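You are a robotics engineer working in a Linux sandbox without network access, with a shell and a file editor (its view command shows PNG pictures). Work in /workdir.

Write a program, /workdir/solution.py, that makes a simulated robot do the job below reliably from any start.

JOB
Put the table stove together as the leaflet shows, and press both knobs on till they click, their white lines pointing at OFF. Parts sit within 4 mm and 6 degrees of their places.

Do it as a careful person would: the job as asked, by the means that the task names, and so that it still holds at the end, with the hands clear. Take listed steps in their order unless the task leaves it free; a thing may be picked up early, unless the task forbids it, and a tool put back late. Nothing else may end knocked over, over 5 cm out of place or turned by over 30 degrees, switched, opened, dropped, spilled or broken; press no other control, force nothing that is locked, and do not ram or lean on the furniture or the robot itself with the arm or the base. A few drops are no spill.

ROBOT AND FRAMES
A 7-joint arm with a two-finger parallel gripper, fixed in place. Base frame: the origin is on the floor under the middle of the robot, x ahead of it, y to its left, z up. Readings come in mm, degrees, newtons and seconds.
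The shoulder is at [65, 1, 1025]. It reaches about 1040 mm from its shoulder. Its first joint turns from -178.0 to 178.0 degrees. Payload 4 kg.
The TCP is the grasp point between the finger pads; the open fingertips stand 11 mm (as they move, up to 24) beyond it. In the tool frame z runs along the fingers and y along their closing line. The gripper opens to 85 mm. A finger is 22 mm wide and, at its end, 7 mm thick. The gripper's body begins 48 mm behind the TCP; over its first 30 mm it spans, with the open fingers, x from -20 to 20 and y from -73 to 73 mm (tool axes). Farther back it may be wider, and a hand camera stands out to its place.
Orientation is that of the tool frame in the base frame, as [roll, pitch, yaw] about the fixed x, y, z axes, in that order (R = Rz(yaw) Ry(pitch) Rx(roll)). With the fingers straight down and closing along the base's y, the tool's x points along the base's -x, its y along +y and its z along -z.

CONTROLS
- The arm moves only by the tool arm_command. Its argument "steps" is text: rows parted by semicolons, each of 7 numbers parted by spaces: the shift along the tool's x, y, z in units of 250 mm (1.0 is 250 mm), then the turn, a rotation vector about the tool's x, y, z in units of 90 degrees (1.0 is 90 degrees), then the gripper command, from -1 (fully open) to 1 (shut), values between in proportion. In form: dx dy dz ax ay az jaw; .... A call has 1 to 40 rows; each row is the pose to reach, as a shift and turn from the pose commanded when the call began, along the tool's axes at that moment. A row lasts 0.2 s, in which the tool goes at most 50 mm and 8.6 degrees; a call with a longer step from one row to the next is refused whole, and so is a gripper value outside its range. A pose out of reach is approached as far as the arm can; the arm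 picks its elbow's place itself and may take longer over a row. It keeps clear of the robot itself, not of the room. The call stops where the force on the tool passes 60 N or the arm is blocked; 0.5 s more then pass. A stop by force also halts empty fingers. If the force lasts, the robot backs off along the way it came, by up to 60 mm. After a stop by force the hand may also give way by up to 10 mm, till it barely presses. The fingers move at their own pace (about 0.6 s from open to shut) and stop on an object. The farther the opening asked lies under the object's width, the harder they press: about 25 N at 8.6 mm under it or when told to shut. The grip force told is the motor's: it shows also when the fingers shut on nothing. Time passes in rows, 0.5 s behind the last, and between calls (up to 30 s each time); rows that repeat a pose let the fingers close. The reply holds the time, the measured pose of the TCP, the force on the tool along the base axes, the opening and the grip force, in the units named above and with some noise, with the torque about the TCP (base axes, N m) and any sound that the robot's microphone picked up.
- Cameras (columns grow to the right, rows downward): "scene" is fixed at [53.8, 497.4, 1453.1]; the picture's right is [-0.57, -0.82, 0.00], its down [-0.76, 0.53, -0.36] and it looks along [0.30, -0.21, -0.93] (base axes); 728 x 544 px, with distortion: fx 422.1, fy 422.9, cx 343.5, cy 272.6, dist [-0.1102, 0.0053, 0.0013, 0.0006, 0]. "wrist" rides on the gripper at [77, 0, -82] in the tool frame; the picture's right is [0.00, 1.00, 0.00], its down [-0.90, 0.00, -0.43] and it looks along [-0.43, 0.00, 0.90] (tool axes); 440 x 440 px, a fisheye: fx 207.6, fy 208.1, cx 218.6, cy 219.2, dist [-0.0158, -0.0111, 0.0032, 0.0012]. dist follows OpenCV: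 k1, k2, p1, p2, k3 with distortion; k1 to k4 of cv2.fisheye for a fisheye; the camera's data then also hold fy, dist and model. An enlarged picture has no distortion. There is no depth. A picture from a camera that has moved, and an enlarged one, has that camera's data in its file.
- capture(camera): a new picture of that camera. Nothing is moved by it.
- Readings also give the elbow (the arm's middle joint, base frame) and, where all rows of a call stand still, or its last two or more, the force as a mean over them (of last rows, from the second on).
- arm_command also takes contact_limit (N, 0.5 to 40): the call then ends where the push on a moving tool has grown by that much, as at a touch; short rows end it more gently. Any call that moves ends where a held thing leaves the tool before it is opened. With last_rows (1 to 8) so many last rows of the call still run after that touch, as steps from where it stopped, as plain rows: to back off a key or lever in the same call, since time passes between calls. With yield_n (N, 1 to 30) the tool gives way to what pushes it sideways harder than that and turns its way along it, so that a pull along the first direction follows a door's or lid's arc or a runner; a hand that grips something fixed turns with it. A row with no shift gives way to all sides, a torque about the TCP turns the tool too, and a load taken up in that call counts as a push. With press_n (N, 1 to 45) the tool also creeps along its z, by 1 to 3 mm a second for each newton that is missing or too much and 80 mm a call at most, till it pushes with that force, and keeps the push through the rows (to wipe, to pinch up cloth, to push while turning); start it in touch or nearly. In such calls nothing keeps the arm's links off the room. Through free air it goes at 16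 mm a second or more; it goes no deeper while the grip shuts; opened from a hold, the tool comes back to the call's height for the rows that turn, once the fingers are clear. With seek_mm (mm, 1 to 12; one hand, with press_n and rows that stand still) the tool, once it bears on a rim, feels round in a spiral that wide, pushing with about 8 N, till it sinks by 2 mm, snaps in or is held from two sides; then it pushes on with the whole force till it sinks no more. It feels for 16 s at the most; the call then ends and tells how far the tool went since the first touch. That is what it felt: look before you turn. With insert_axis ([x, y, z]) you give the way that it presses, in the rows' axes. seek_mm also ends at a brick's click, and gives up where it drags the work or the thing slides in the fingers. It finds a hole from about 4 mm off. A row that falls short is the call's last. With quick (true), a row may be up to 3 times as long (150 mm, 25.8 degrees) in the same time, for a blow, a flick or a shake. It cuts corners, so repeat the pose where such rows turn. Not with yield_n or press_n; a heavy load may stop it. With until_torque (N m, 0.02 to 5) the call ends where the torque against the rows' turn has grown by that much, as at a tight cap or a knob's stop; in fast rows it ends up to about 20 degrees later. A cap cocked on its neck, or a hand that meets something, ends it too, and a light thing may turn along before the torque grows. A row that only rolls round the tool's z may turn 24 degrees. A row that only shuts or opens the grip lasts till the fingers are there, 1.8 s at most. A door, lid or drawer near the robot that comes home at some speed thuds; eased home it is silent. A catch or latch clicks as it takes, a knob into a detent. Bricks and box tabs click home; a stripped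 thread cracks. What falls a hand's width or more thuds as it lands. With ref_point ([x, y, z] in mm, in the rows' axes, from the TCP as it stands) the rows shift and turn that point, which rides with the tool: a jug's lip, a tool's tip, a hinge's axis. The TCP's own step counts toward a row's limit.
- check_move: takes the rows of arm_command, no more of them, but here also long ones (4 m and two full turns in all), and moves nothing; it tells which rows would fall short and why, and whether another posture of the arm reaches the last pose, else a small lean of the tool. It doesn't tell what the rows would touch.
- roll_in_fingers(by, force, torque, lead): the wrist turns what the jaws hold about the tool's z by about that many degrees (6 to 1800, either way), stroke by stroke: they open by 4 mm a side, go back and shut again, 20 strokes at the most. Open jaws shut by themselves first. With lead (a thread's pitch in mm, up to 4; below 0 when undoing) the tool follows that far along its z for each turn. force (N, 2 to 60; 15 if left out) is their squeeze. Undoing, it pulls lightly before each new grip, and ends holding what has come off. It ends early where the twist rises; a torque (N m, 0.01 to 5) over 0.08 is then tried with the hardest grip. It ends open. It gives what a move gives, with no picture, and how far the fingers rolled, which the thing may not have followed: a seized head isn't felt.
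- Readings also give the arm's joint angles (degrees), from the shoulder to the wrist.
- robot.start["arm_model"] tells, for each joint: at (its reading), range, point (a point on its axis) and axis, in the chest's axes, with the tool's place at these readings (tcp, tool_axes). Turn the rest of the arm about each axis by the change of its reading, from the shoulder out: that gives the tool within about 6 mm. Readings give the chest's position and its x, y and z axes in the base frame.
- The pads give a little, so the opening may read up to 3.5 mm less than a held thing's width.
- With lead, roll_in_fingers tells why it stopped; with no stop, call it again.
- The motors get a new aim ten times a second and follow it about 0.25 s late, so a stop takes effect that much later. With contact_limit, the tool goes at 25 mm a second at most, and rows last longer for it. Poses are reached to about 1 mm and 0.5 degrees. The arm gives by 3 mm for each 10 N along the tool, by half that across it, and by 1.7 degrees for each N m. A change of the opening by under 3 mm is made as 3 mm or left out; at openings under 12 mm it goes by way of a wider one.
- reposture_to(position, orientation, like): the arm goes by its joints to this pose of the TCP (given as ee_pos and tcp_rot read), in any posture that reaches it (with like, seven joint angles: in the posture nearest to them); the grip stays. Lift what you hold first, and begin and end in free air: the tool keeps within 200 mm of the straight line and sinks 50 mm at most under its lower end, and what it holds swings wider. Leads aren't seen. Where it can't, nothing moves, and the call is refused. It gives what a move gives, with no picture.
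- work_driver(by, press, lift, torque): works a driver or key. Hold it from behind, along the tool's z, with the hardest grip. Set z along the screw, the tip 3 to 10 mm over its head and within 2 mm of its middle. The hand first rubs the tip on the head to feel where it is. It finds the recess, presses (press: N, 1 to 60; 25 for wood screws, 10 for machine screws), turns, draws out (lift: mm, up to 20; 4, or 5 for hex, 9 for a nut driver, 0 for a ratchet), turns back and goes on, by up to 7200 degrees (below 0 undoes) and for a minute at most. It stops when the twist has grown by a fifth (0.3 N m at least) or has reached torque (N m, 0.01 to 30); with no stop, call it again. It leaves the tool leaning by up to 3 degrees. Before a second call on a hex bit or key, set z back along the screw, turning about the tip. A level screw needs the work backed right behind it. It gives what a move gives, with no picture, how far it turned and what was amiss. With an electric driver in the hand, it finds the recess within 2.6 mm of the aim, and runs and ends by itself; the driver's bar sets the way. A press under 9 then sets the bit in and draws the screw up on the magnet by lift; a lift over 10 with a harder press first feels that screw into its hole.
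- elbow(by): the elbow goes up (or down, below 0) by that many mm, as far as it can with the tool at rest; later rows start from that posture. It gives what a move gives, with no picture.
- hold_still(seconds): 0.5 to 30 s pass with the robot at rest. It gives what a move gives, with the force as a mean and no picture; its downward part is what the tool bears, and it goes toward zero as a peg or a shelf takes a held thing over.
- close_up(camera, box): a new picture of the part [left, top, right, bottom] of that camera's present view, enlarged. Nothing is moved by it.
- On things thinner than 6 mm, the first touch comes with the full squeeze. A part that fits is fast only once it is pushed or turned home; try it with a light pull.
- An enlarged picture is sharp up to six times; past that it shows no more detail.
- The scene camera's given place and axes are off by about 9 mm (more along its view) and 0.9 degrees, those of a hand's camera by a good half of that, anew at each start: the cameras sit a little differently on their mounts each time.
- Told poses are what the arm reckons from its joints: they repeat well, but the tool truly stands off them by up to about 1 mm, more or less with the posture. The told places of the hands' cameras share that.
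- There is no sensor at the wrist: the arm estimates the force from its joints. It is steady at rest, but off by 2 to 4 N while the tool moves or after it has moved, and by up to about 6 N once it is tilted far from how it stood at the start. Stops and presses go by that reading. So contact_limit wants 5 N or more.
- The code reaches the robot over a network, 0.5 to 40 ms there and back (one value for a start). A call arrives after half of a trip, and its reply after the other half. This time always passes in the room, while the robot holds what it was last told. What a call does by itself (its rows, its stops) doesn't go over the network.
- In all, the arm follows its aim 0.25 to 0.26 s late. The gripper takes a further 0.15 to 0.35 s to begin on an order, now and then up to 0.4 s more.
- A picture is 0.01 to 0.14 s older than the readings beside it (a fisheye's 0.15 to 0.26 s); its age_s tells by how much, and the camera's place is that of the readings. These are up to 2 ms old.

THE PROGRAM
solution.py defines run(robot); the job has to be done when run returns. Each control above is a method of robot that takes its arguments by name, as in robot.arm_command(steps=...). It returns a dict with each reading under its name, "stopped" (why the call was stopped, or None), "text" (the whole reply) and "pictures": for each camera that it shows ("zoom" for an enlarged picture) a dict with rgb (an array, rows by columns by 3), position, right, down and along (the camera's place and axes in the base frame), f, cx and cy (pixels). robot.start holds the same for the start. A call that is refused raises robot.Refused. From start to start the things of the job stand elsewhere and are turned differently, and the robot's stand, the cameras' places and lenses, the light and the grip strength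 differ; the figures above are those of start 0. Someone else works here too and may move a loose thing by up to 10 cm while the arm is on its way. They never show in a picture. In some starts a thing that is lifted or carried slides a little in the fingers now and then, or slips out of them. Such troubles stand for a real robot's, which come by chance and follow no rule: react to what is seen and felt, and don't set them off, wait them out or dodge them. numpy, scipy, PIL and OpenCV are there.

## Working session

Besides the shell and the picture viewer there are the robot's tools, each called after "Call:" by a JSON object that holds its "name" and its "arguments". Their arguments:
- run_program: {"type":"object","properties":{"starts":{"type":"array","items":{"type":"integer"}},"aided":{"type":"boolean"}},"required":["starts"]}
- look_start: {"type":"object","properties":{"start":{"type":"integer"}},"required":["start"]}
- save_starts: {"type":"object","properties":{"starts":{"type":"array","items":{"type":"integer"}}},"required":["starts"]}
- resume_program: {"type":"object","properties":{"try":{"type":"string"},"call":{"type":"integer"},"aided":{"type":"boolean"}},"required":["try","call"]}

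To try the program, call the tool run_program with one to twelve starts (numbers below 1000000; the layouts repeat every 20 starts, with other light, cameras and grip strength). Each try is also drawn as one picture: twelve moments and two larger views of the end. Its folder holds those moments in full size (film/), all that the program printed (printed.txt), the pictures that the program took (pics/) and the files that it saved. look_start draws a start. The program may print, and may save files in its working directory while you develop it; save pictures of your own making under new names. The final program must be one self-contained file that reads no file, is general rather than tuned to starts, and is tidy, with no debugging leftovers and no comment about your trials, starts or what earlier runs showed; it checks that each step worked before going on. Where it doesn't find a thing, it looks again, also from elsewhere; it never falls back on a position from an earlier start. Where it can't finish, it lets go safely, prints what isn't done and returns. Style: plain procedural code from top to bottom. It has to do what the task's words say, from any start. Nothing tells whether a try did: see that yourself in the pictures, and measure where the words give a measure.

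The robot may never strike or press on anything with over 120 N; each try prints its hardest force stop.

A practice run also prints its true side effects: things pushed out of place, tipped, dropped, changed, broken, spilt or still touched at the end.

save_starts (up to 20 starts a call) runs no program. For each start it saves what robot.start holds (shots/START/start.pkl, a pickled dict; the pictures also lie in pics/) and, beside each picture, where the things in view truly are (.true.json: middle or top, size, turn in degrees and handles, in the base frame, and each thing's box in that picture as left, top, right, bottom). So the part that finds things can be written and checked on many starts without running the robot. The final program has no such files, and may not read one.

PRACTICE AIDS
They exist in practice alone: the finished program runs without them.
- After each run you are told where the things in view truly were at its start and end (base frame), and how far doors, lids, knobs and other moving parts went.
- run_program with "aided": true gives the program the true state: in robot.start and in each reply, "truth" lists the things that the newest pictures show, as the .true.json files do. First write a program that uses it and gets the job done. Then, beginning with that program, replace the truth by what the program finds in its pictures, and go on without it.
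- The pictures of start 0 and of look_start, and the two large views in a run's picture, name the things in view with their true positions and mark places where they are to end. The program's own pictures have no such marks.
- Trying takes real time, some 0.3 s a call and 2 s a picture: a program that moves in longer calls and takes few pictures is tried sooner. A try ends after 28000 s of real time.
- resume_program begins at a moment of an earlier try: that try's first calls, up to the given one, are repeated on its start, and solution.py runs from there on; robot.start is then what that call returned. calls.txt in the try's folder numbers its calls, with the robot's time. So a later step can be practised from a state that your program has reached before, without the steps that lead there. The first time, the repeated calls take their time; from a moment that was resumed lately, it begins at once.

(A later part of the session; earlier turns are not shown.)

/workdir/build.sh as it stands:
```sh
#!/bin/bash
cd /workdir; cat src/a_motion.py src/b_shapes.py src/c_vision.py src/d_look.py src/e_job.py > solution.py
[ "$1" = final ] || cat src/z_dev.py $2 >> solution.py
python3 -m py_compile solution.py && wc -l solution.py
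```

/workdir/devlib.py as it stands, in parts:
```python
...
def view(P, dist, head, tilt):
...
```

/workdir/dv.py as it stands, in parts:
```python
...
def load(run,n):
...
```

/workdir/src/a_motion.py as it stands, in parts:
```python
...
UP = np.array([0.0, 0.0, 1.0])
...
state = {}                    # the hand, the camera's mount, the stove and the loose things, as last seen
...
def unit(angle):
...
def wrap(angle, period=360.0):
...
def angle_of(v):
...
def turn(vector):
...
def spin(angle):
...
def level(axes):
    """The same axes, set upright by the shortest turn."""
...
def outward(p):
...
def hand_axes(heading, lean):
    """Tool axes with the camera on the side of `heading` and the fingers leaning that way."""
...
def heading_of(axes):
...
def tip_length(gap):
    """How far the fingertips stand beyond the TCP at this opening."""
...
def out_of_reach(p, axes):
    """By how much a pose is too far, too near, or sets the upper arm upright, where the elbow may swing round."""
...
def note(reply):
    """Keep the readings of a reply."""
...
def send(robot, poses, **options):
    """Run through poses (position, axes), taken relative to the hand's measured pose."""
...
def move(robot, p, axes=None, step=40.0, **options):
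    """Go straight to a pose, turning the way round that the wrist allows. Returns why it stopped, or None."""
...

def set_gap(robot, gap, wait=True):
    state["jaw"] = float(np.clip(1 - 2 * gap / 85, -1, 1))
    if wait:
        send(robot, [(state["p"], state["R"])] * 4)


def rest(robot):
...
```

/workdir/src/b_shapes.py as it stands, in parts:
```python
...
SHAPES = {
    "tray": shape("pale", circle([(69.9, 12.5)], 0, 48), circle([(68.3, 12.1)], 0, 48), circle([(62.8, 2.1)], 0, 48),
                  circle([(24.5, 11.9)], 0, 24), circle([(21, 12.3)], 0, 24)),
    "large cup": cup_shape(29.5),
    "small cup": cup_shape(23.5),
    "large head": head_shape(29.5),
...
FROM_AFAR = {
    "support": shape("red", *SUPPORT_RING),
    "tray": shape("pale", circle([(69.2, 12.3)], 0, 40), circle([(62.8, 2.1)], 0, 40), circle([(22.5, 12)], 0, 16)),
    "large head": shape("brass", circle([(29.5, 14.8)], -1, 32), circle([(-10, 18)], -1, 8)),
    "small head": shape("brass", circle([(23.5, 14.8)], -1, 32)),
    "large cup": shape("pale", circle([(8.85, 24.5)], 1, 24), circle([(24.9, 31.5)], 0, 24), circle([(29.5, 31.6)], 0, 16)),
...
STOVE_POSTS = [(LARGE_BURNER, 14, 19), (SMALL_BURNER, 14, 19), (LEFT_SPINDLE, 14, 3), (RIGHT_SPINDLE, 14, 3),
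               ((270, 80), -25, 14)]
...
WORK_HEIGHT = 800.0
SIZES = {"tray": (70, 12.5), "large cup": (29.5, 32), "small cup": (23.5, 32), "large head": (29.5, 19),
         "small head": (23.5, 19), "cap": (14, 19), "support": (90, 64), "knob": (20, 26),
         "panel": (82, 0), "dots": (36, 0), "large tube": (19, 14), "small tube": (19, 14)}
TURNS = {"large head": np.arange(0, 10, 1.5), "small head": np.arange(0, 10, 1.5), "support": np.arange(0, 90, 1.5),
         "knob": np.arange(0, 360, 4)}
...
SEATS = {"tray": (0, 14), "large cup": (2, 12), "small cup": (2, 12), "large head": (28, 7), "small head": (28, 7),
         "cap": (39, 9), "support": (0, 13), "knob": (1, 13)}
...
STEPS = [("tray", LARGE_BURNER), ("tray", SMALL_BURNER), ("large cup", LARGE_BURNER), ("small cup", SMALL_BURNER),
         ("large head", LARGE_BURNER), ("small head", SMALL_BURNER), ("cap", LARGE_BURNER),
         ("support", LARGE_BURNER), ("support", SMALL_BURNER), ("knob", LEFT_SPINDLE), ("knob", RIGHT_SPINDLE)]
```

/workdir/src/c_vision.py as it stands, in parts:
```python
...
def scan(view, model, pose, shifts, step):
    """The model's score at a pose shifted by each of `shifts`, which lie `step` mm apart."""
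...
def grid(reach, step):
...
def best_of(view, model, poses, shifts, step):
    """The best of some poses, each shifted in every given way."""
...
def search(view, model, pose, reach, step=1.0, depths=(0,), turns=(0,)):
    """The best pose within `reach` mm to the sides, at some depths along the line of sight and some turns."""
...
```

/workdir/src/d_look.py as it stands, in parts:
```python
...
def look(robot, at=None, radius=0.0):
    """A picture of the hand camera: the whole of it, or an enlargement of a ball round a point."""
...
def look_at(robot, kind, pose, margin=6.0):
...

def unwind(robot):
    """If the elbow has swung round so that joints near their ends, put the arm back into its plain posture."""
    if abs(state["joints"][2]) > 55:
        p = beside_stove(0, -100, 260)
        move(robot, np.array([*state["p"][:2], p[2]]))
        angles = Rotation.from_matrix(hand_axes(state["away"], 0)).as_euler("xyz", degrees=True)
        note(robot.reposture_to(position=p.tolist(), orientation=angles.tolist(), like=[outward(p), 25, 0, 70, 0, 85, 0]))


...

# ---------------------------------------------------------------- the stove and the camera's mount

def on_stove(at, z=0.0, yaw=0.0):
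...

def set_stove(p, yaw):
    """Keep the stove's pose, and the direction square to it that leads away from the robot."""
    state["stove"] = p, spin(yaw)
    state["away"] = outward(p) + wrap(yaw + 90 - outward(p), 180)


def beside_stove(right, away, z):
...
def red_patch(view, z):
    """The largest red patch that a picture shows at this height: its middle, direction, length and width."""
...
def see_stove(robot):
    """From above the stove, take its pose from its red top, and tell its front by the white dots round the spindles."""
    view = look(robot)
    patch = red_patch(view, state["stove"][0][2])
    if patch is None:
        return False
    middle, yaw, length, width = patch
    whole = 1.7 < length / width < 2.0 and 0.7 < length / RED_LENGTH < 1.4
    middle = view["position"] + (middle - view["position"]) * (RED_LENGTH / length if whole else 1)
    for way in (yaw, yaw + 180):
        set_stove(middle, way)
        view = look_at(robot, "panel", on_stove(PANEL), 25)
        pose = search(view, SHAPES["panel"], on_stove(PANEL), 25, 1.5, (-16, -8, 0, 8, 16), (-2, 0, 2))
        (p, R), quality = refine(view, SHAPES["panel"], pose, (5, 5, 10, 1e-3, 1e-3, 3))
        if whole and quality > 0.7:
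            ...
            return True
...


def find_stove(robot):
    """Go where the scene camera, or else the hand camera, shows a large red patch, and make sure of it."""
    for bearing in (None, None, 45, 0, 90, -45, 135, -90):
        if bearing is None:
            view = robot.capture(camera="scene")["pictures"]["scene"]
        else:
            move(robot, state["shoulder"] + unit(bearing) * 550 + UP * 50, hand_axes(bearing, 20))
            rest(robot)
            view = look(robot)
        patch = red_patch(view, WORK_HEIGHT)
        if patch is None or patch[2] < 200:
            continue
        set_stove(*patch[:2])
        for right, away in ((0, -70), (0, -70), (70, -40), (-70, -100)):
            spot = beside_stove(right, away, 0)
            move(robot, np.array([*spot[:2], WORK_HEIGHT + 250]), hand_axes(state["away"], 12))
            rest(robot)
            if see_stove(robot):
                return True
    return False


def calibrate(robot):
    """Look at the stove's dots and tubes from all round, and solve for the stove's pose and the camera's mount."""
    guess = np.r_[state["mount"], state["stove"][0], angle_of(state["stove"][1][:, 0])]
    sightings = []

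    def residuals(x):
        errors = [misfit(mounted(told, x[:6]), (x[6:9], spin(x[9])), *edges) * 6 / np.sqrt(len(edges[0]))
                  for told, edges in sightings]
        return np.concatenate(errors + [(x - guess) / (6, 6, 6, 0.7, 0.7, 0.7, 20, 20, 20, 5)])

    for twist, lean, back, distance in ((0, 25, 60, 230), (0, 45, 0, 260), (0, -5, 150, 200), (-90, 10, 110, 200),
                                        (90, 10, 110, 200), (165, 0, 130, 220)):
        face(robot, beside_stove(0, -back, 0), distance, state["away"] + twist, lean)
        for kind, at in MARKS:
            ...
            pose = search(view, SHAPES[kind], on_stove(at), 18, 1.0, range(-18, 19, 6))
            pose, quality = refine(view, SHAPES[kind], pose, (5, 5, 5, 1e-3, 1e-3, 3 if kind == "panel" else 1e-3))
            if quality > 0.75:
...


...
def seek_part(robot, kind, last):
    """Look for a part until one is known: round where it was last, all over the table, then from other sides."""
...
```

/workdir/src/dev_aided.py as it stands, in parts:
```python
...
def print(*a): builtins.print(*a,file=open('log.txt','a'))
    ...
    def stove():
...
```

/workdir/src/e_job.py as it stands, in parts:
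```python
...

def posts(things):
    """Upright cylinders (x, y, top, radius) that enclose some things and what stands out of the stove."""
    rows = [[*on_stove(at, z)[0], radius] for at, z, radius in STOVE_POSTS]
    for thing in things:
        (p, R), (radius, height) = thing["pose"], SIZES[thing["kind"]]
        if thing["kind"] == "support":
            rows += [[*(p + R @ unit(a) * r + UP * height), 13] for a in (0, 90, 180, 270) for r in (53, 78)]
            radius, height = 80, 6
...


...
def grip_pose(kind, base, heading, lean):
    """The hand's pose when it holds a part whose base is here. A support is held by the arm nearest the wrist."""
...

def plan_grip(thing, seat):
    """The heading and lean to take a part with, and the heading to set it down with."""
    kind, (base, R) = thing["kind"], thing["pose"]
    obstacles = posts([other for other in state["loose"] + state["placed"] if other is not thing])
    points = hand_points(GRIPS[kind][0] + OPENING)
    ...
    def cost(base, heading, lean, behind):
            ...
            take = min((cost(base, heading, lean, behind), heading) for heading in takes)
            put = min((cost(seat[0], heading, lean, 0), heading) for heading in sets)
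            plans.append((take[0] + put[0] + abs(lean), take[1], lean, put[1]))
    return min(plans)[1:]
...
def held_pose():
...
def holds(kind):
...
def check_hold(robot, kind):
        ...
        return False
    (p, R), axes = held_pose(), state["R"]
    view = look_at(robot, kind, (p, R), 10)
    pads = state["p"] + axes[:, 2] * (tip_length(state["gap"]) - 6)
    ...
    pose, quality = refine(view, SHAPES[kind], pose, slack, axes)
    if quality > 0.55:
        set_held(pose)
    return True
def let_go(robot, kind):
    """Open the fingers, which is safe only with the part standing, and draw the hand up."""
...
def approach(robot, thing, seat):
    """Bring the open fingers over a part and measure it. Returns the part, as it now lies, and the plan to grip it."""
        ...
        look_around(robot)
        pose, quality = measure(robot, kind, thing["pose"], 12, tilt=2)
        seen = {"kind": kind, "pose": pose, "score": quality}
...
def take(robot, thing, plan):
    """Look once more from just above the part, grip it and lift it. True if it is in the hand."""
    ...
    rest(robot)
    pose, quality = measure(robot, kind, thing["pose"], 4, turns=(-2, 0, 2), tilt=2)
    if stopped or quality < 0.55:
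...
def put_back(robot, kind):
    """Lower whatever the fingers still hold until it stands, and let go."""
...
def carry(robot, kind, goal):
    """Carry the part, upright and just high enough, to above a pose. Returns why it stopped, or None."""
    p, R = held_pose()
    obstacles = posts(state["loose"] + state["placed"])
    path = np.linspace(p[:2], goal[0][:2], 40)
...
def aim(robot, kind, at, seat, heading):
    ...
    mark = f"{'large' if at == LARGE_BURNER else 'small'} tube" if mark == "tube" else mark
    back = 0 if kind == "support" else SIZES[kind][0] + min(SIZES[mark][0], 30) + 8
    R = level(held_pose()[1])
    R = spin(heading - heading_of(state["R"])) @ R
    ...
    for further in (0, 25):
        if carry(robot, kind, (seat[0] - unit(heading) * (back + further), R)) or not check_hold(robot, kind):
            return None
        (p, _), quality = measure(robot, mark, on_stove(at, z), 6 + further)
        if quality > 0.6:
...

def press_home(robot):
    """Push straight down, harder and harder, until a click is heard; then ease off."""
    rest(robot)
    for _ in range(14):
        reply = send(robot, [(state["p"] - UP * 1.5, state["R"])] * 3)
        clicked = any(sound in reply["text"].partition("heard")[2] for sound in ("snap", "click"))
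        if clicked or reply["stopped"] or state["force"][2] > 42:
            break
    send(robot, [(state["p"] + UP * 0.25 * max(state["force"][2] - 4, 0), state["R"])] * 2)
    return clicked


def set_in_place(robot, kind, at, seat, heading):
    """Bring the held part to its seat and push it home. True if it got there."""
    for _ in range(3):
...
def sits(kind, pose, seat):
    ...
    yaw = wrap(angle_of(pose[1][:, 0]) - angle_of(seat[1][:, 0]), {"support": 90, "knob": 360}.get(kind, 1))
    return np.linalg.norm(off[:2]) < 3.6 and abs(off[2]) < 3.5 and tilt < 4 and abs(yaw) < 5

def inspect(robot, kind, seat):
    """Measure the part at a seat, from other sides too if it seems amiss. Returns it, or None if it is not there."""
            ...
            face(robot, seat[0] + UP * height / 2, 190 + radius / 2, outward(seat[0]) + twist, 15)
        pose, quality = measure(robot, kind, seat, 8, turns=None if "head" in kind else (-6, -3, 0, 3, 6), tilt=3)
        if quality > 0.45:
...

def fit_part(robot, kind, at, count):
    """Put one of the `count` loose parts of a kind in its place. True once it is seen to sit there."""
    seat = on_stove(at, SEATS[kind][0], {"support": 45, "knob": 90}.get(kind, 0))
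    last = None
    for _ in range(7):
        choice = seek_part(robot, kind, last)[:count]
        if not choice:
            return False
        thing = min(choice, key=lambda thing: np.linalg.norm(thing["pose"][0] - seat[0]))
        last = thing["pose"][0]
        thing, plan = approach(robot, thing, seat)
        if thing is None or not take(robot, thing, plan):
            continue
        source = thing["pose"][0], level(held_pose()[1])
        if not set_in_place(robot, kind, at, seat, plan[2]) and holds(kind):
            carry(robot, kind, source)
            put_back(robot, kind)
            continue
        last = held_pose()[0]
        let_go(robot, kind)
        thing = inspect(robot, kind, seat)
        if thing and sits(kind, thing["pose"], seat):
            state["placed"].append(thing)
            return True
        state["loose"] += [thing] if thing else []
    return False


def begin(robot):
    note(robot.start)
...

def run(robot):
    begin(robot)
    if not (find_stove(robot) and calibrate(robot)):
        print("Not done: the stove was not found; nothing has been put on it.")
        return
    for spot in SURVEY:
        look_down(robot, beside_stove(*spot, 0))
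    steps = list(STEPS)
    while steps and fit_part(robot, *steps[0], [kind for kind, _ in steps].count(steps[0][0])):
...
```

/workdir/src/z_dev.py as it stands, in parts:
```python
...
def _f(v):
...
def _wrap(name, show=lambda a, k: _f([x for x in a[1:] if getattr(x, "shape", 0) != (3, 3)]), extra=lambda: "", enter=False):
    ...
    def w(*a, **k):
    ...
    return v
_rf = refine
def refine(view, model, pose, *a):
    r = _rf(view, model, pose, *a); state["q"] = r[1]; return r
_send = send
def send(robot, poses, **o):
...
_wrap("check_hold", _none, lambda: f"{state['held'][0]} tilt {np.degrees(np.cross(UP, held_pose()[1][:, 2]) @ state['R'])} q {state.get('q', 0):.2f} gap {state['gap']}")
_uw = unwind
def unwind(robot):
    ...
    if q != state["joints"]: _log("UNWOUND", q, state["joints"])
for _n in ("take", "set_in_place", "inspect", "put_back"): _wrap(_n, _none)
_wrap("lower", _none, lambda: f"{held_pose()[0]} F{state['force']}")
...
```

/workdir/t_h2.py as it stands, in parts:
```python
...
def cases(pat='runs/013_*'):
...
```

```bash
cd /workdir && cat > t_h3.py <<'E'
from t_h2 import *
import time
def fit_all(view, kind, pose):
    (p,R),model=pose,SHAPES[kind]; hand,axes=view['hand']
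    sight=(p+R[:,2]*SIZES[kind][1]/2-view['position']); sight/=np.linalg.norm(sight)
    frame=np.column_stack([np.cross(axes[:,1],sight),axes[:,1],sight])
    pads=hand+axes[:,2]*(tip_length(view['gap'])-6)
    spins=(-3,0,3) if kind in TURNS else (0,); yaw=3 if kind in TURNS else 1e-3
    def start(swing,depth,reach):
        S=turn(axes[:,1]*swing); sh=grid(reach,0.7); sh=sh[abs(sh[:,1])<2.2]@frame.T
        return best_of(view,model,[(pads+S@(p-pads)+sight*depth,S@R@spin(a)) for a in spins],sh,0.7)
    def score(pose): return scan(view,model,pose,np.zeros((1,3)),0.3)[0]
    h0=refine(view,model,start(0,0,2.1),(2,2,0.1,0.1,0.1,yaw),frame)
    st=sorted((start(s,d,7) for s in ((0,) if kind=='cap' else range(-12,13,3)) for d in (-6,-3,0,3,6)),key=lambda q:-score(q))
    h1=[refine(view,model,s,(3,2,3,1,1 if kind=='cap' else 4,yaw),frame) for s in [h0[0]]+st[:4]]
    h1=max(h1,key=lambda h:score(h[0]))
    return [(h[0],h[1],score(h[0])) for h in (h0,h1)]
if __name__=='__main__':
  import collections; D=collections.defaultdict(list); REF={}
  for run,n,kind,first in cases():
    v=load(run,n)
    if first: held=state['held']
    state['held']=held; (p,R),axes=held_pose(),state['R']
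    t0=time.time(); r=fit_all(v,kind,(p,R)); t0=time.time()-t0
    out=[]; row=[]
    for (p2,R2),q,sc in r:
        d=(p2-p)@axes; t=np.degrees(np.cross(R[:,2],R2[:,2])@axes); out.append(f'{d} t{t[1]:5.1f} q{q:.2f} s{sc:.2f}'); row+=[*d,t[1],q,sc]
    D[kind].append(row); REF[run,n]=(kind,r)
    if r[1][2]-r[0][2]>0.03 or r[0][1]<0.6: print(run[-2:],n,kind[:10].ljust(10),'F' if first else ' ',' | '.join(out),round(t0,1))
  for k,v in D.items(): v=np.array(v); print(k.ljust(10),np.median(v,0),'\n          ',v.std(0))
  pickle.dump(REF,open('v/ref.pkl','wb'))
E
python3 t_h3.py
```

```text
20 93 knob       F [ 0.23 -1.11  0.17] t  0.0 q0.92 s0.74 | [ 0.5  -1.12 -0.42] t -0.2 q0.94 s0.78 0.2
20 94 knob         [0.88 1.22 0.69] t -0.1 q0.81 s0.61 | [-0.18  0.83  1.46] t -1.8 q0.92 s0.79 0.2
21 92 support      [ 1.58 -0.05  0.37] t -0.0 q0.39 s0.26 | [-3.01 -0.45  2.85] t -3.3 q0.74 s0.56 0.3
22 95 knob         [0.08 0.79 0.07] t -0.0 q0.92 s0.70 | [ 0.24  0.84 -0.65] t -0.8 q0.92 s0.77 0.2
22 97 knob         [0.36 0.69 0.28] t -0.0 q0.92 s0.64 | [ 0.65  0.75 -0.49] t -0.5 q0.92 s0.71 0.2
23 76 cap        F [-0.5  -0.89 -0.34] t  0.0 q1.00 s0.66 | [-1.06 -1.01  0.35] t  0.0 q1.00 s0.71 0.1
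23 98 knob         [ 0.72 -1.01  0.47] t -0.0 q0.92 s0.78 | [ 1.14 -1.03 -0.7 ] t -0.6 q0.93 s0.82 0.2
25 93 knob         [0.1  0.97 0.07] t  0.0 q0.93 s0.67 | [-2.05  0.78  4.78] t  3.8 q0.91 s0.71 0.2
25 99 knob       F [0.25 0.79 0.18] t  0.0 q0.71 s0.54 | [ 2.03  1.04 -1.8 ] t  0.4 q0.95 s0.73 0.2
25 100 knob         [0.27 1.02 0.19] t -0.0 q0.78 s0.58 | [ 1.59  1.03 -1.98] t  0.4 q0.93 s0.71 0.2
29 84 support      [-1.86  0.25 -0.1 ] t -0.0 q0.56 s0.48 | [-1.6  -0.08  0.41] t -0.6 q0.66 s0.54 0.3
54 94 support      [-0.44  0.41  0.17] t -0.8 q0.60 s0.51 | [-0.49  0.41  0.28] t -0.8 q0.61 s0.50 0.3
54 100 knob       F [-0.22  0.05 -0.17] t -0.0 q0.91 s0.64 | [ 3.03  0.23 -3.27] t  1.2 q0.93 s0.74 0.2
54 106 knob       F [-0.17  0.24 -0.14] t  0.0 q0.93 s0.78 | [ 0.39  0.65 -1.  ] t  0.0 q0.96 s0.85 0.2
54 117 knob         [-1.8  -0.1  -1.26] t -0.0 q0.89 s0.73 | [-2.75 -0.32  0.07] t -0.3 q0.92 s0.80 0.2
tray       [ 0.06  0.12 -0.    0.01  0.91  0.7   0.07  0.14  0.02  0.1   0.92  0.7 ] 
           [0.26 0.82 0.23 0.03 0.05 0.04 0.27 0.81 0.27 0.23 0.04 0.04]
large cup  [ 0.06  0.01  0.03 -0.02  0.94  0.67  0.05  0.08 -0.04 -0.05  0.93  0.68] 
           [0.26 0.73 0.19 0.03 0.03 0.03 0.42 0.86 0.17 0.19 0.03 0.03]
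small cup  [-0.03  0.26 -0.05  0.01  0.95  0.68  0.1   0.54 -0.08  0.05  0.95  0.68] 
           [0.32 0.67 0.22 0.02 0.02 0.03 0.44 0.75 0.16 0.13 0.02 0.03]
large head [ 0.11  0.12  0.05 -0.01  0.87  0.5   0.24  0.13 -0.07  0.    0.88  0.5 ] 
           [0.28 0.8  0.21 0.05 0.07 0.07 0.33 0.79 0.23 0.14 0.07 0.07]
small head [-0.06  0.46 -0.04 -0.01  0.87  0.47 -0.1   0.5  -0.11 -0.08  0.88  0.48] 
           [0.18 0.64 0.18 0.02 0.04 0.07 0.23 0.65 0.27 0.17 0.04 0.07]
cap        [-0.21  0.04 -0.16  0.    0.97  0.76 -0.33  0.02 -0.06 -0.01  0.98  0.76] 
           [0.19 0.77 0.14 0.   0.04 0.07 0.28 0.79 0.27 0.04 0.04 0.07]
support    [-0.15  0.09 -0.03 -0.02  0.73  0.61 -0.21 -0.07  0.01 -0.01  0.73  0.61] 
           [0.56 0.82 0.21 0.17 0.08 0.07 0.66 0.82 0.57 0.61 0.05 0.04]
knob       [-0.04  0.09 -0.03 -0.    0.93  0.78  0.01  0.17 -0.45 -0.07  0.93  0.8 ] 
           [0.71 0.7  0.5  0.03 0.06 0.09 1.22 0.74 1.32 0.88 0.03 0.06]
```

```bash
cd /workdir && grep -h "measure (knob" runs/013_start25/log.txt runs/013_start54/log.txt | cut -c1-130; cat > t_h4.py <<'E'
from t_h2 import *
import time
def fit_in_hand(view, kind, pose):
    """The pose of a held part, which has most likely stayed as it was but may have slid or swung between the pads."""
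    (p, R), (hand, axes), model = pose, view["hand"], SHAPES[kind]
    sight = (p - view["position"]) / np.linalg.norm(p - view["position"])
    frame = np.column_stack([np.cross(axes[:, 1], sight), axes[:, 1], sight])
    pads = hand + axes[:, 2] * (tip_length(view["gap"]) - 6)
    swing, yaw = (0 if kind == "cap" else 12), (3 if kind in TURNS else 0)

    def guess(angle, depth, reach):
        shifts = grid(reach, 0.7)
        S = turn(axes[:, 1] * angle)
        poses = [(pads + S @ (p - pads) + sight * depth, S @ R @ spin(a)) for a in {-yaw, 0, yaw}]
        return best_of(view, model, poses, shifts[abs(shifts[:, 1]) < 2.2] @ frame.T, 0.7)

    def merit(pose):
        change = np.linalg.norm(pose[0] - p) + np.degrees(np.linalg.norm(pose[1][:, 2] - R[:, 2]))
        return scan(view, model, pose, np.zeros((1, 3)), 0.3)[0] - PEN * change

    same = refine(view, model, guess(0, 0, 2.1), (2, 2, 0.1, 0.1, 0.1, yaw), frame)
    guesses = sorted((guess(a, depth, 7) for a in range(-swing, swing + 1, 3) for depth in range(-6, 7, 3)), key=merit)
    fits = [refine(view, model, pose, (3, 2, 3, 1, 1 + swing / 4, yaw), frame) for pose in guesses[-4:] + [same[0]]]
    return max([same] + fits, key=lambda fit: merit(fit[0]))
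REF=pickle.load(open('v/ref.pkl','rb')); rng=np.random.default_rng(0)
import collections
for PEN in (0.004,0.01):
  D=collections.defaultdict(list)
  for (run,n),(kind,r) in REF.items():
    v=load(run,n); axes=state['R']; ref=r[1][0] if r[1][2]>r[0][2]+0.05 else r[0][0]
    pads=state['p']+axes[:,2]*(tip_length(v['gap'])-6)
    for pert in (0,1):
        S=turn(axes[:,1]*pert*rng.uniform(-8,8)*(kind!='cap')); d=axes@[rng.uniform(-3,3),0,rng.uniform(-5,0)]*pert+axes[:,1]*rng.uniform(-1,1)
        pose,q=fit_in_hand(v,kind,(pads+S@(ref[0]-pads)+d,S@ref[1]))
        e=(pose[0]-ref[0]); t=np.degrees(np.cross(ref[1][:,2],pose[1][:,2])@axes)[1]
        D[kind,pert].append([np.linalg.norm(e[:2]),abs(e[2]),abs(t),q])
  print(PEN)
  for k,v in D.items(): v=np.array(v); print(str(k).ljust(18),np.median(v,0),np.sort(v[:,0])[-4:],np.sort(v[:,2])[-2:],v[:,3].min().round(2))
E
time python3 t_h4.py
```

```text
 [364 p90] measure (knob [532.6 246.4 739.2]y32.0t0.0 12) -> ([532.6 246.  736.7]y30.3t0.8 0.94) 
  [368 p91] measure (knob [532.6 246.  736.7]y30.3t0.8 4) -> ([532.4 246.  738.9]y30.0t0.6 0.93) 
  [410 p95] measure (knob [697.4 487.5 810.2]y-132.7t0.0 8) -> ([697.6 487.  809.9]y-132.3t0.6 0.94) 
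 [416 p97] measure (knob [393.6 378.9 739.2]y-144.0t0.0 12) -> ([391.4 376.6 734.7]y-139.8t0.1 0.94) 
  [420 p98] measure (knob [391.4 376.6 734.7]y-139.8t0.1 4) -> ([391.7 376.8 736.5]y-139.7t0.2 0.91) 
  [458 p102] measure (knob [631.3 548.5 810.2]y-132.7t0.0 8) -> ([631.6 548.1 809.8]y-132.5t0.5 0.94) 
 [397 p98] measure (knob [375.8 403.5 739.4]y-144.0t0.0 12) -> ([373.8 400.2 734.5]y-143.0t0.3 0.93) 
  [401 p99] measure (knob [373.8 400.2 734.5]y-143.0t0.3 4) -> ([373.5 400.1 735.9]y-142.5t0.3 0.92) 
 [430 p102] measure (knob [394.3 286.3 739.4]y-120.0t0.0 12) -> ([395.  286.3 739.3]y-114.8t0.4 0.93) 
 [434 p104] measure (knob [395.  286.3 739.3]y-114.8t0.4 12) -> ([394.6 286.4 738.3]y-114.5t0.5 0.94) 
  [438 p105] measure (knob [394.6 286.4 738.3]y-114.5t0.5 4) -> ([395.1 286.4 738.3]y-114.6t0.6 0.92) 
  [474 p109] measure (knob [342.  552.4 810.4]y46.4t0.0 8) -> ([342.  552.1 809.7]y45.9t0.3 0.93) 
 [490 p114] measure (knob [373.7 404.  739.4]y-136.0t0.0 12) -> ([374.1 402.7 739.1]y-141.9t0.4 0.93) 
  [494 p115] measure (knob [374.1 402.7 739.1]y-141.9t0.4 4) -> ([374.5 402.7 739.4]y-141.7t0.1 0.93) 
  [532 p119] measure (knob [407.2 490.4 810.4]y46.4t0.0 8) -> ([407.  490.2 810.9]y46.7t0.2 0.93) 
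0.004
('tray', 0)        [0.01 0.03 0.03 0.91] [0.06 0.07 0.09 0.11] [0.3  0.36] 0.78
('tray', 1)        [0.03 0.06 0.16 0.92] [0.07 0.07 0.08 0.08] [0.87 0.9 ] 0.79
('large cup', 0)   [0.24 0.1  0.1  0.94] [0.3  0.36 0.48 0.5 ] [0.36 0.43] 0.87
('large cup', 1)   [0.26 0.15 0.12 0.94] [0.3  0.4  0.48 0.5 ] [0.37 0.44] 0.87
('small cup', 0)   [0.05 0.02 0.01 0.95] [0.39 0.5  0.53 0.54] [0.15 0.23] 0.91
('small cup', 1)   [0.18 0.09 0.14 0.95] [0.46 0.51 0.52 0.54] [0.24 0.3 ] 0.9
('large head', 0)  [0.07 0.12 0.05 0.88] [0.11 0.13 0.19 0.56] [0.14 0.21] 0.75
('large head', 1)  [0.08 0.15 0.1  0.89] [0.15 0.21 0.22 0.52] [0.21 0.23] 0.74
('small head', 0)  [0.04 0.03 0.05 0.88] [0.1  0.17 0.24 0.3 ] [0.25 0.32] 0.83
('small head', 1)  [0.12 0.11 0.11 0.88] [0.14 0.16 0.28 0.32] [0.24 0.33] 0.82
('cap', 0)         [0.05 0.11 0.02 0.97] [0.14 0.16 0.19 0.24] [0.05 0.13] 0.87
('cap', 1)         [0.08 0.14 0.02 0.97] [0.15 0.2  0.22 0.26] [0.05 0.11] 0.87
('support', 0)     [0.03 0.03 0.02 0.73] [0.1  0.1  0.1  0.13] [0.07 0.08] 0.6
('support', 1)     [0.04 0.09 0.03 0.73] [0.12 0.16 0.18 0.38] [0.27 0.55] 0.6
('knob', 0)        [0.13 0.23 0.16 0.93] [0.44 0.57 0.69 0.89] [0.52 0.53] 0.91
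('knob', 1)        [0.17 0.31 0.23 0.93] [0.6  0.69 0.8  0.92] [0.72 0.83] 0.91
0.01
('tray', 0)        [0.01 0.03 0.02 0.91] [0.05 0.07 0.07 0.07] [0.25 0.37] 0.78
('tray', 1)        [0.04 0.06 0.18 0.92] [0.08 0.09 0.1  0.16] [0.47 0.8 ] 0.79
('large cup', 0)   [0.09 0.05 0.07 0.93] [0.26 0.28 0.32 0.43] [0.24 0.33] 0.87
('large cup', 1)   [0.24 0.12 0.13 0.93] [0.43 0.48 0.53 0.56] [0.52 0.78] 0.87
('small cup', 0)   [0.01 0.01 0.02 0.95] [0.35 0.46 0.5  0.53] [0.11 0.15] 0.91
('small cup', 1)   [0.21 0.1  0.1  0.95] [0.4  0.44 0.47 0.5 ] [0.32 0.47] 0.9
('large head', 0)  [0.03 0.08 0.04 0.89] [0.13 0.16 0.19 0.49] [0.13 0.14] 0.75
('large head', 1)  [0.1  0.17 0.11 0.88] [0.18 0.19 0.26 0.47] [0.21 0.23] 0.75
('small head', 0)  [0.02 0.02 0.02 0.88] [0.12 0.19 0.26 0.28] [0.2  0.23] 0.83
('small head', 1)  [0.11 0.08 0.1  0.89] [0.14 0.18 0.23 0.28] [0.5  0.58] 0.83
('cap', 0)         [0.02 0.01 0.   0.98] [0.11 0.12 0.18 0.22] [0.05 0.08] 0.89
('cap', 1)         [0.08 0.15 0.02 0.98] [0.14 0.19 0.26 0.43] [0.09 0.12] 0.89
('support', 0)     [0.03 0.04 0.02 0.73] [0.07 0.07 0.08 0.12] [0.08 0.1 ] 0.6
('support', 1)     [0.05 0.09 0.05 0.73] [0.27 0.38 0.39 0.55] [0.62 0.86] 0.61
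('knob', 0)        [0.11 0.16 0.12 0.93] [0.61 0.65 0.71 0.89] [0.55 0.72] 0.91
('knob', 1)        [0.18 0.44 0.22 0.93] [0.55 0.66 0.76 0.87] [1.02 1.52] 0.91
real	2m18.296s
user	2m17.169s
sys	0m0.844s
```

```bash
cd /workdir && cp -r src src_v1 && python3 - <<'E'
def sub(p, pairs):
    s=open(p).read()
    for a,b in pairs:
        if isinstance(a,tuple):
            i=s.index(a[0]); j=s.index(a[1],i) if a[1] else len(s); s=s[:i]+b+s[j:]
        else:
            assert s.count(a)==1,(p,a,s.count(a)); s=s.replace(a,b)
    open(p,'w').write(s)
open('sub.py','w').write('''def sub(p, pairs):
    s=open(p).read()
    for a,b in pairs:
        if isinstance(a,tuple):
            i=s.index(a[0]); j=s.index(a[1],i) if a[1] else len(s); s=s[:i]+b+s[j:]
        else:
            assert s.count(a)==1,(p,a,s.count(a)); s=s.replace(a,b)
    open(p,'w').write(s)
''')
sub('src/a_motion.py',[('def set_gap(','''def move_by_joints(robot, p, axes):
    """Go to a pose in free air, ending in the arm's plain posture with the elbow up."""
    angles = Rotation.from_matrix(axes).as_euler("xyz", degrees=True)
    plain = [outward(p), 25, 0, 70, 0, 85, wrap(heading_of(axes) - outward(p))]
    note(robot.reposture_to(position=p.tolist(), orientation=angles.tolist(), like=[float(q) for q in plain]))


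def set_gap(''')])
s=open('src/c_vision.py').read()
s+='''

def fit_in_hand(view, kind, pose):
    """Fit a held part, which has most likely stayed as it was but may have slid or swung between the pads."""
    (p, R), (hand, axes), model = pose, view["hand"], SHAPES[kind]
    sight = (p - view["position"]) / np.linalg.norm(p - view["position"])
    frame = np.column_stack([np.cross(axes[:, 1], sight), axes[:, 1], sight])
    pads = hand + axes[:, 2] * (tip_length(view["gap"]) - 6)
    swing, yaw = (0 if kind == "cap" else 12), (3 if kind in TURNS else 0)

    def guess(angle, depth, reach):
        shifts, swung = grid(reach, 0.7), turn(axes[:, 1] * angle)
        poses = [(pads + swung @ (p - pads) + sight * depth, swung @ R @ spin(a)) for a in {-yaw, 0, yaw}]
        return best_of(view, model, poses, shifts[abs(shifts[:, 1]) < 2.2] @ frame.T, 0.7)

    def merit(pose):
        change = np.linalg.norm(pose[0] - p) + np.degrees(np.linalg.norm(pose[1][:, 2] - R[:, 2]))
        return scan(view, model, pose, np.zeros((1, 3)), 0.3)[0] - 0.007 * change

    same = refine(view, model, guess(0, 0, 2.1), (2, 2, 0.1, 0.1, 0.1, yaw), frame)
    guesses = sorted((guess(a, depth, 7) for a in range(-swing, swing + 1, 3) for depth in range(-6, 7, 3)), key=merit)
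    fits = [refine(view, model, pose, (3, 2, 3, 1, 1 + swing / 4, yaw), frame) for pose in guesses[-4:] + [same[0]]]
    return max([same] + fits, key=lambda fit: merit(fit[0]))
'''
open('src/c_vision.py','w').write(s)
sub('src/d_look.py',[(('def unwind(','# ---------------------------------------------------------------- the stove and'),'''def viewpoint(at, distance, heading, lean):
    """The hand's pose for its camera to look at a point, leaning as near to `lean` as the arm's reach allows."""
    def pose(lean):
        axes = hand_axes(heading, lean)
        return at - axes @ (distance * state["camera axes"][:, 2] + state["camera at"]), axes

    return pose(min(range(-10, 50, 5), key=lambda a: abs(a - lean) + out_of_reach(*pose(a))))


def travel(robot, p, axes):
    """Take the empty hand to a pose over the top of everything that can stand on the stove."""
    z = state["stove"][0][2] + 120
    if abs(state["joints"][2]) > 65:
        move(robot, np.array([*state["p"][:2], max(state["p"][2], z + 50)]))
        move_by_joints(robot, *viewpoint(beside_stove(0, -60, 300), 0, state["away"], 10))
    stopped = state["p"][2] < z - 5 and move(robot, np.array([*state["p"][:2], z]))
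    stopped = stopped or move(robot, np.array([*p[:2], max(z, p[2])]), axes)
    if not stopped and p[2] < z:
        move(robot, p, axes, step=25)
    rest(robot)


def face(robot, at, distance, heading, lean):
    travel(robot, *viewpoint(at, distance, heading, lean))


def measure(robot, kind, pose, reach, turns=None, free=True):
    """Find a thing within `reach` mm of a pose; unless it is `free`, it stands upright at that height.
    Returns its pose and the share of its edges found."""
    view = look_at(robot, kind, pose, reach)
    turns = TURNS.get(kind, (0,)) if turns is None else turns
    if kind in FROM_AFAR:
        pose, reach = search(view, FROM_AFAR[kind], pose, reach, 1.5), 2.1
    pose = search(view, SHAPES[kind], pose, reach, 0.7, (-3, 0, 3) if free else (0,), turns)
    return refine(view, SHAPES[kind], pose, (4, 4, *((2, 2.5, 2.5) if free else (0.1, 0, 0)), 3 * (kind in TURNS)))


'''),
(('def find_stove(','def calibrate('),'''def find_stove(robot):
    """Go where the scene camera, or else the hand camera, shows a large red patch, and make sure of it."""
    for bearing in (None, None, 45, 0, 90, -45):
        if bearing is None:
            view = robot.capture(camera="scene")["pictures"]["scene"]
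        else:
            move_by_joints(robot, state["shoulder"] + unit(bearing) * 550 + UP * 50, hand_axes(bearing, 20))
            rest(robot)
            view = look(robot)
        patch = red_patch(view, WORK_HEIGHT)
        if patch is None or patch[2] < 200:
            continue
        set_stove(*patch[:2])
        for right, away in ((0, -15), (0, -15), (70, 15), (-70, -45)):
            pose = viewpoint(np.array([*beside_stove(right, away, 0)[:2], WORK_HEIGHT + 345]), 0, state["away"], 12)
            if out_of_reach(*pose) > 10:
                break
            move_by_joints(robot, *pose)
            rest(robot)
            if see_stove(robot):
                return True
    return False


def check_stove(robot):
    """See whether the stove still stands where it did, and if it has been moved, take its new pose."""
    p, R = state["stove"]
    face(robot, beside_stove(0, -15, 335), 0, state["away"], 12)
    if not see_stove(robot) or np.linalg.norm(state["stove"][0] - p) + 200 * np.linalg.norm(state["stove"][1] - R) < 12:
        set_stove(p, angle_of(R[:, 0]))
    else:
        set_stove(np.array([*state["stove"][0][:2], p[2]]), angle_of(state["stove"][1][:, 0]))


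'''),
('(5, 5, 10, 1e-3, 1e-3, 3)','(5, 5, 10, 0, 0, 3)'),
('(5, 5, 5, 1e-3, 1e-3, 3 if kind == "panel" else 1e-3)','(5, 5, 5, 0, 0, 3 * (kind == "panel"))'),
('def set_stove(','''def seat_of(kind, at):
    return on_stove(at, SEATS[kind][0], {"support": 45, "knob": 90}.get(kind, 0))


def set_stove('''),
])
sub('src/e_job.py',[
('''def posts(things):
    """Upright cylinders (x, y, top, radius) that enclose some things and what stands out of the stove."""
    rows = [[*on_stove(at, z)[0], radius] for at, z, radius in STOVE_POSTS]
    for thing in things:
        (p, R), (radius, height) = thing["pose"], SIZES[thing["kind"]]
        if thing["kind"] == "support":
''','''def posts(but=None):
    """Upright cylinders (x, y, top, radius) that enclose the parts and what stands out of the stove."""
    rows = [[*on_stove(at, z)[0], radius] for at, z, radius in STOVE_POSTS]
    parts = [(thing["kind"], thing["pose"]) for thing in state["loose"] if thing is not but]
    for kind, (p, R) in parts + [(kind, seat_of(kind, at)) for kind, at in state["placed"]]:
        radius, height = SIZES[kind]
        if kind == "support":
'''),
('posts([other for other in state["loose"] + state["placed"] if other is not thing])','posts(but=thing)'),
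('posts(state["loose"] + state["placed"])','posts()'),
('def plan_grip(','''def standoff(kind, heading):
    """From a seat to where its part is held so that the camera sees the seat past it."""
    return -unit(heading) * (0 if kind == "support" else SIZES[kind][0] + 38)


def plan_grip('''),
('''            put = min((cost(seat[0], heading, lean, 0), heading) for heading in sets)
''','''            put = min((cost(seat[0], heading, lean, 0) + 10 * out_of_reach(
                *grip_pose(kind, seat[0] + standoff(kind, heading) + UP * 70, heading, lean)), heading) for heading in sets)
'''),
(('    (p, R), axes = held_pose(), state["R"]\n    view = look_at','    if quality > 0.55:\n        set_held'),'''    pose, quality = fit_in_hand(look_at(robot, kind, held_pose(), 10), kind, held_pose())
'''),
('    if quality > 0.55:\n        set_held','    if quality > 0.5:\n        set_held'),
('measure(robot, kind, thing["pose"], 12, tilt=2)','measure(robot, kind, thing["pose"], 12, free=kind != "knob")'),
('turns=(-2, 0, 2), tilt=2)','turns=(-2, 0, 2), free=kind != "knob")'),
(', 3, 6), tilt=3)',', 3, 6))'),
('''    back = 0 if kind == "support" else SIZES[kind][0] + min(SIZES[mark][0], 30) + 8
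''',''),
('(seat[0] - unit(heading) * (back + further), R)','(seat[0] + standoff(kind, heading) - unit(heading) * further, R)'),
('on_stove(at, z), 6 + further)','on_stove(at, z), 6 + further, free=False)'),
(('def press_home(','def set_in_place('),'''def press_home(robot):
    """Push straight down, harder and harder, until a click is heard; then take back what the arm has given."""
    top = state["p"][2]
    for pushed in range(2, 40, 2):
        reply = send(robot, [(state["p"] - UP * 2, state["R"])] * 3)
        clicked = any(sound in reply["text"].partition("heard")[2] for sound in ("snap", "click"))
        if clicked or reply["stopped"] or state["force"][2] > 42:
            break
    if not reply["stopped"]:
        send(robot, [(state["p"] + UP * (pushed - (top - state["p"][2]) - 1), state["R"])] * 3)
    return clicked


'''),
('return np.linalg.norm(off[:2]) < 3.6 and','return np.linalg.norm(off[:2]) < (2.8 if kind == "support" else 3.6) and'),
(('def fit_part(','def begin('),'''def fit_part(robot, kind, at, count):
    """Put one of the `count` loose parts of a kind in its place. True once it is seen to sit there."""
    last = misplaced = None
    for _ in range(7):
        seat = seat_of(kind, at)
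        choice = [misplaced] if misplaced else seek_part(robot, kind, last)[:count]
        if not choice:
            return False
        thing = min(choice, key=lambda thing: np.linalg.norm(thing["pose"][0] - seat[0]))
        last = thing["pose"][0]
        thing, plan = approach(robot, thing, seat)
        if thing and take(robot, thing, plan):
            source = thing["pose"][0], level(held_pose()[1])
            if not set_in_place(robot, kind, at, seat, plan[2]) and holds(kind):
                carry(robot, kind, source)
                put_back(robot, kind)
                check_stove(robot)
            else:
                last = held_pose()[0]
                let_go(robot, kind)
        if np.linalg.norm((last - seat[0])[:2]) < 100:
            misplaced = inspect(robot, kind, seat)
            if misplaced and sits(kind, misplaced["pose"], seat):
                return True
    return False


'''),
(('    steps = list(STEPS)',None),'''    for i, (kind, at) in enumerate(STEPS):
        if not fit_part(robot, kind, at, [other for other, _ in STEPS[i:]].count(kind)):
            break
        state["placed"].append((kind, at))
    face(robot, beside_stove(0, -60, 0), 300, state["away"], 25)


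def run(robot):
    begin(robot)
    try:
        assemble(robot)
    except robot.Refused as refusal:
        print("The robot refused a call:", refusal)
        if state["held"]:
            put_back(robot, STEPS[len(state["placed"])][0])
    left = STEPS[len(state["placed"]):]
    if left:
        print("Not done:", ", ".join(kind for kind, _ in left))
    else:
        print("The stove is put together, with both knobs at OFF.")
'''),
('''def run(robot):
    begin(robot)
    if not (find_stove(robot) and calibrate(robot)):
        print("Not done: the stove was not found; nothing has been put on it.")
''','''def assemble(robot):
    if not (find_stove(robot) and calibrate(robot)):
        print("The stove was not found.")
'''),
])
sub('src/z_dev.py',[(('_uw = unwind','for _n in ("take"'),'_wrap("move_by_joints", extra=lambda: str(state["joints"]))\n_wrap("check_stove", extra=lambda: _f(state["stove"]))\n'),
(('_rf = refine','_send = send'),'''_rf = fit_in_hand
def fit_in_hand(*a):
    r = _rf(*a); state["q"] = r[1]; return r
''')])
E
./build.sh; cat > rep.sh <<'E'
#!/bin/bash
# summary of unusual log lines of a batch
for d in runs/$1_start*; do echo "== $d $(tail -1 $d/log.txt)"; grep -n "STOP\|SHORT\|feel_for\|False\|put_back\|Error\|check_stove\|inspect  -> None" $d/log.txt | cut -c1-${2:-150}; n=$(grep -c move_by_joints $d/log.txt); [ $n != 1 ] && echo "  repostures $n"; 
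python3 - $d <<'P'
import sys,re,numpy as np
L=open(sys.argv[1]+'/log.txt').read().split('\n'); prev=None; w=[]
for l in L:
    if 'plan_grip' in l: prev=None
    m=re.search(r'> fit_part \((.*?) \(',l)
    if m: kind=m.group(1)
    m=re.search(r'(p\d+)\] check_hold  -> True \[(.*?)\] tilt \[(.*?)\] q ([\d.]+)',l)
    if m:
        h=np.array(m.group(2).split(),float); t=np.array(m.group(3).split(),float); q=float(m.group(4))
        if (prev is not None and np.linalg.norm(h-prev)>2) or abs(t).max()>2 or q<0.58: print('  hold',kind,m.group(1),None if prev is None else (h-prev).round(1),t,q)
        prev=h
    m=re.search(r'measure \((.*?) \[(.*?)\]y.*? (\d+)\) -> \(\[(.*?)\]y.*? ([\d.]+)\)',l)
    if m and m.group(3)=='8':
        a,b=[np.array(m.group(k).split(),float) for k in (2,4)]; w.append(np.linalg.norm((b-a)[:2]))
    m=re.search(r'lower  -> ([-\d.]+)',l)
    if m and abs(float(m.group(1)))>2.3: print('  lower',kind,m.group(1))
print('  offsets',' '.join(f'{x:.1f}' for x in w))
P
done
E
chmod +x rep.sh
```

```text
1124 solution.py
```

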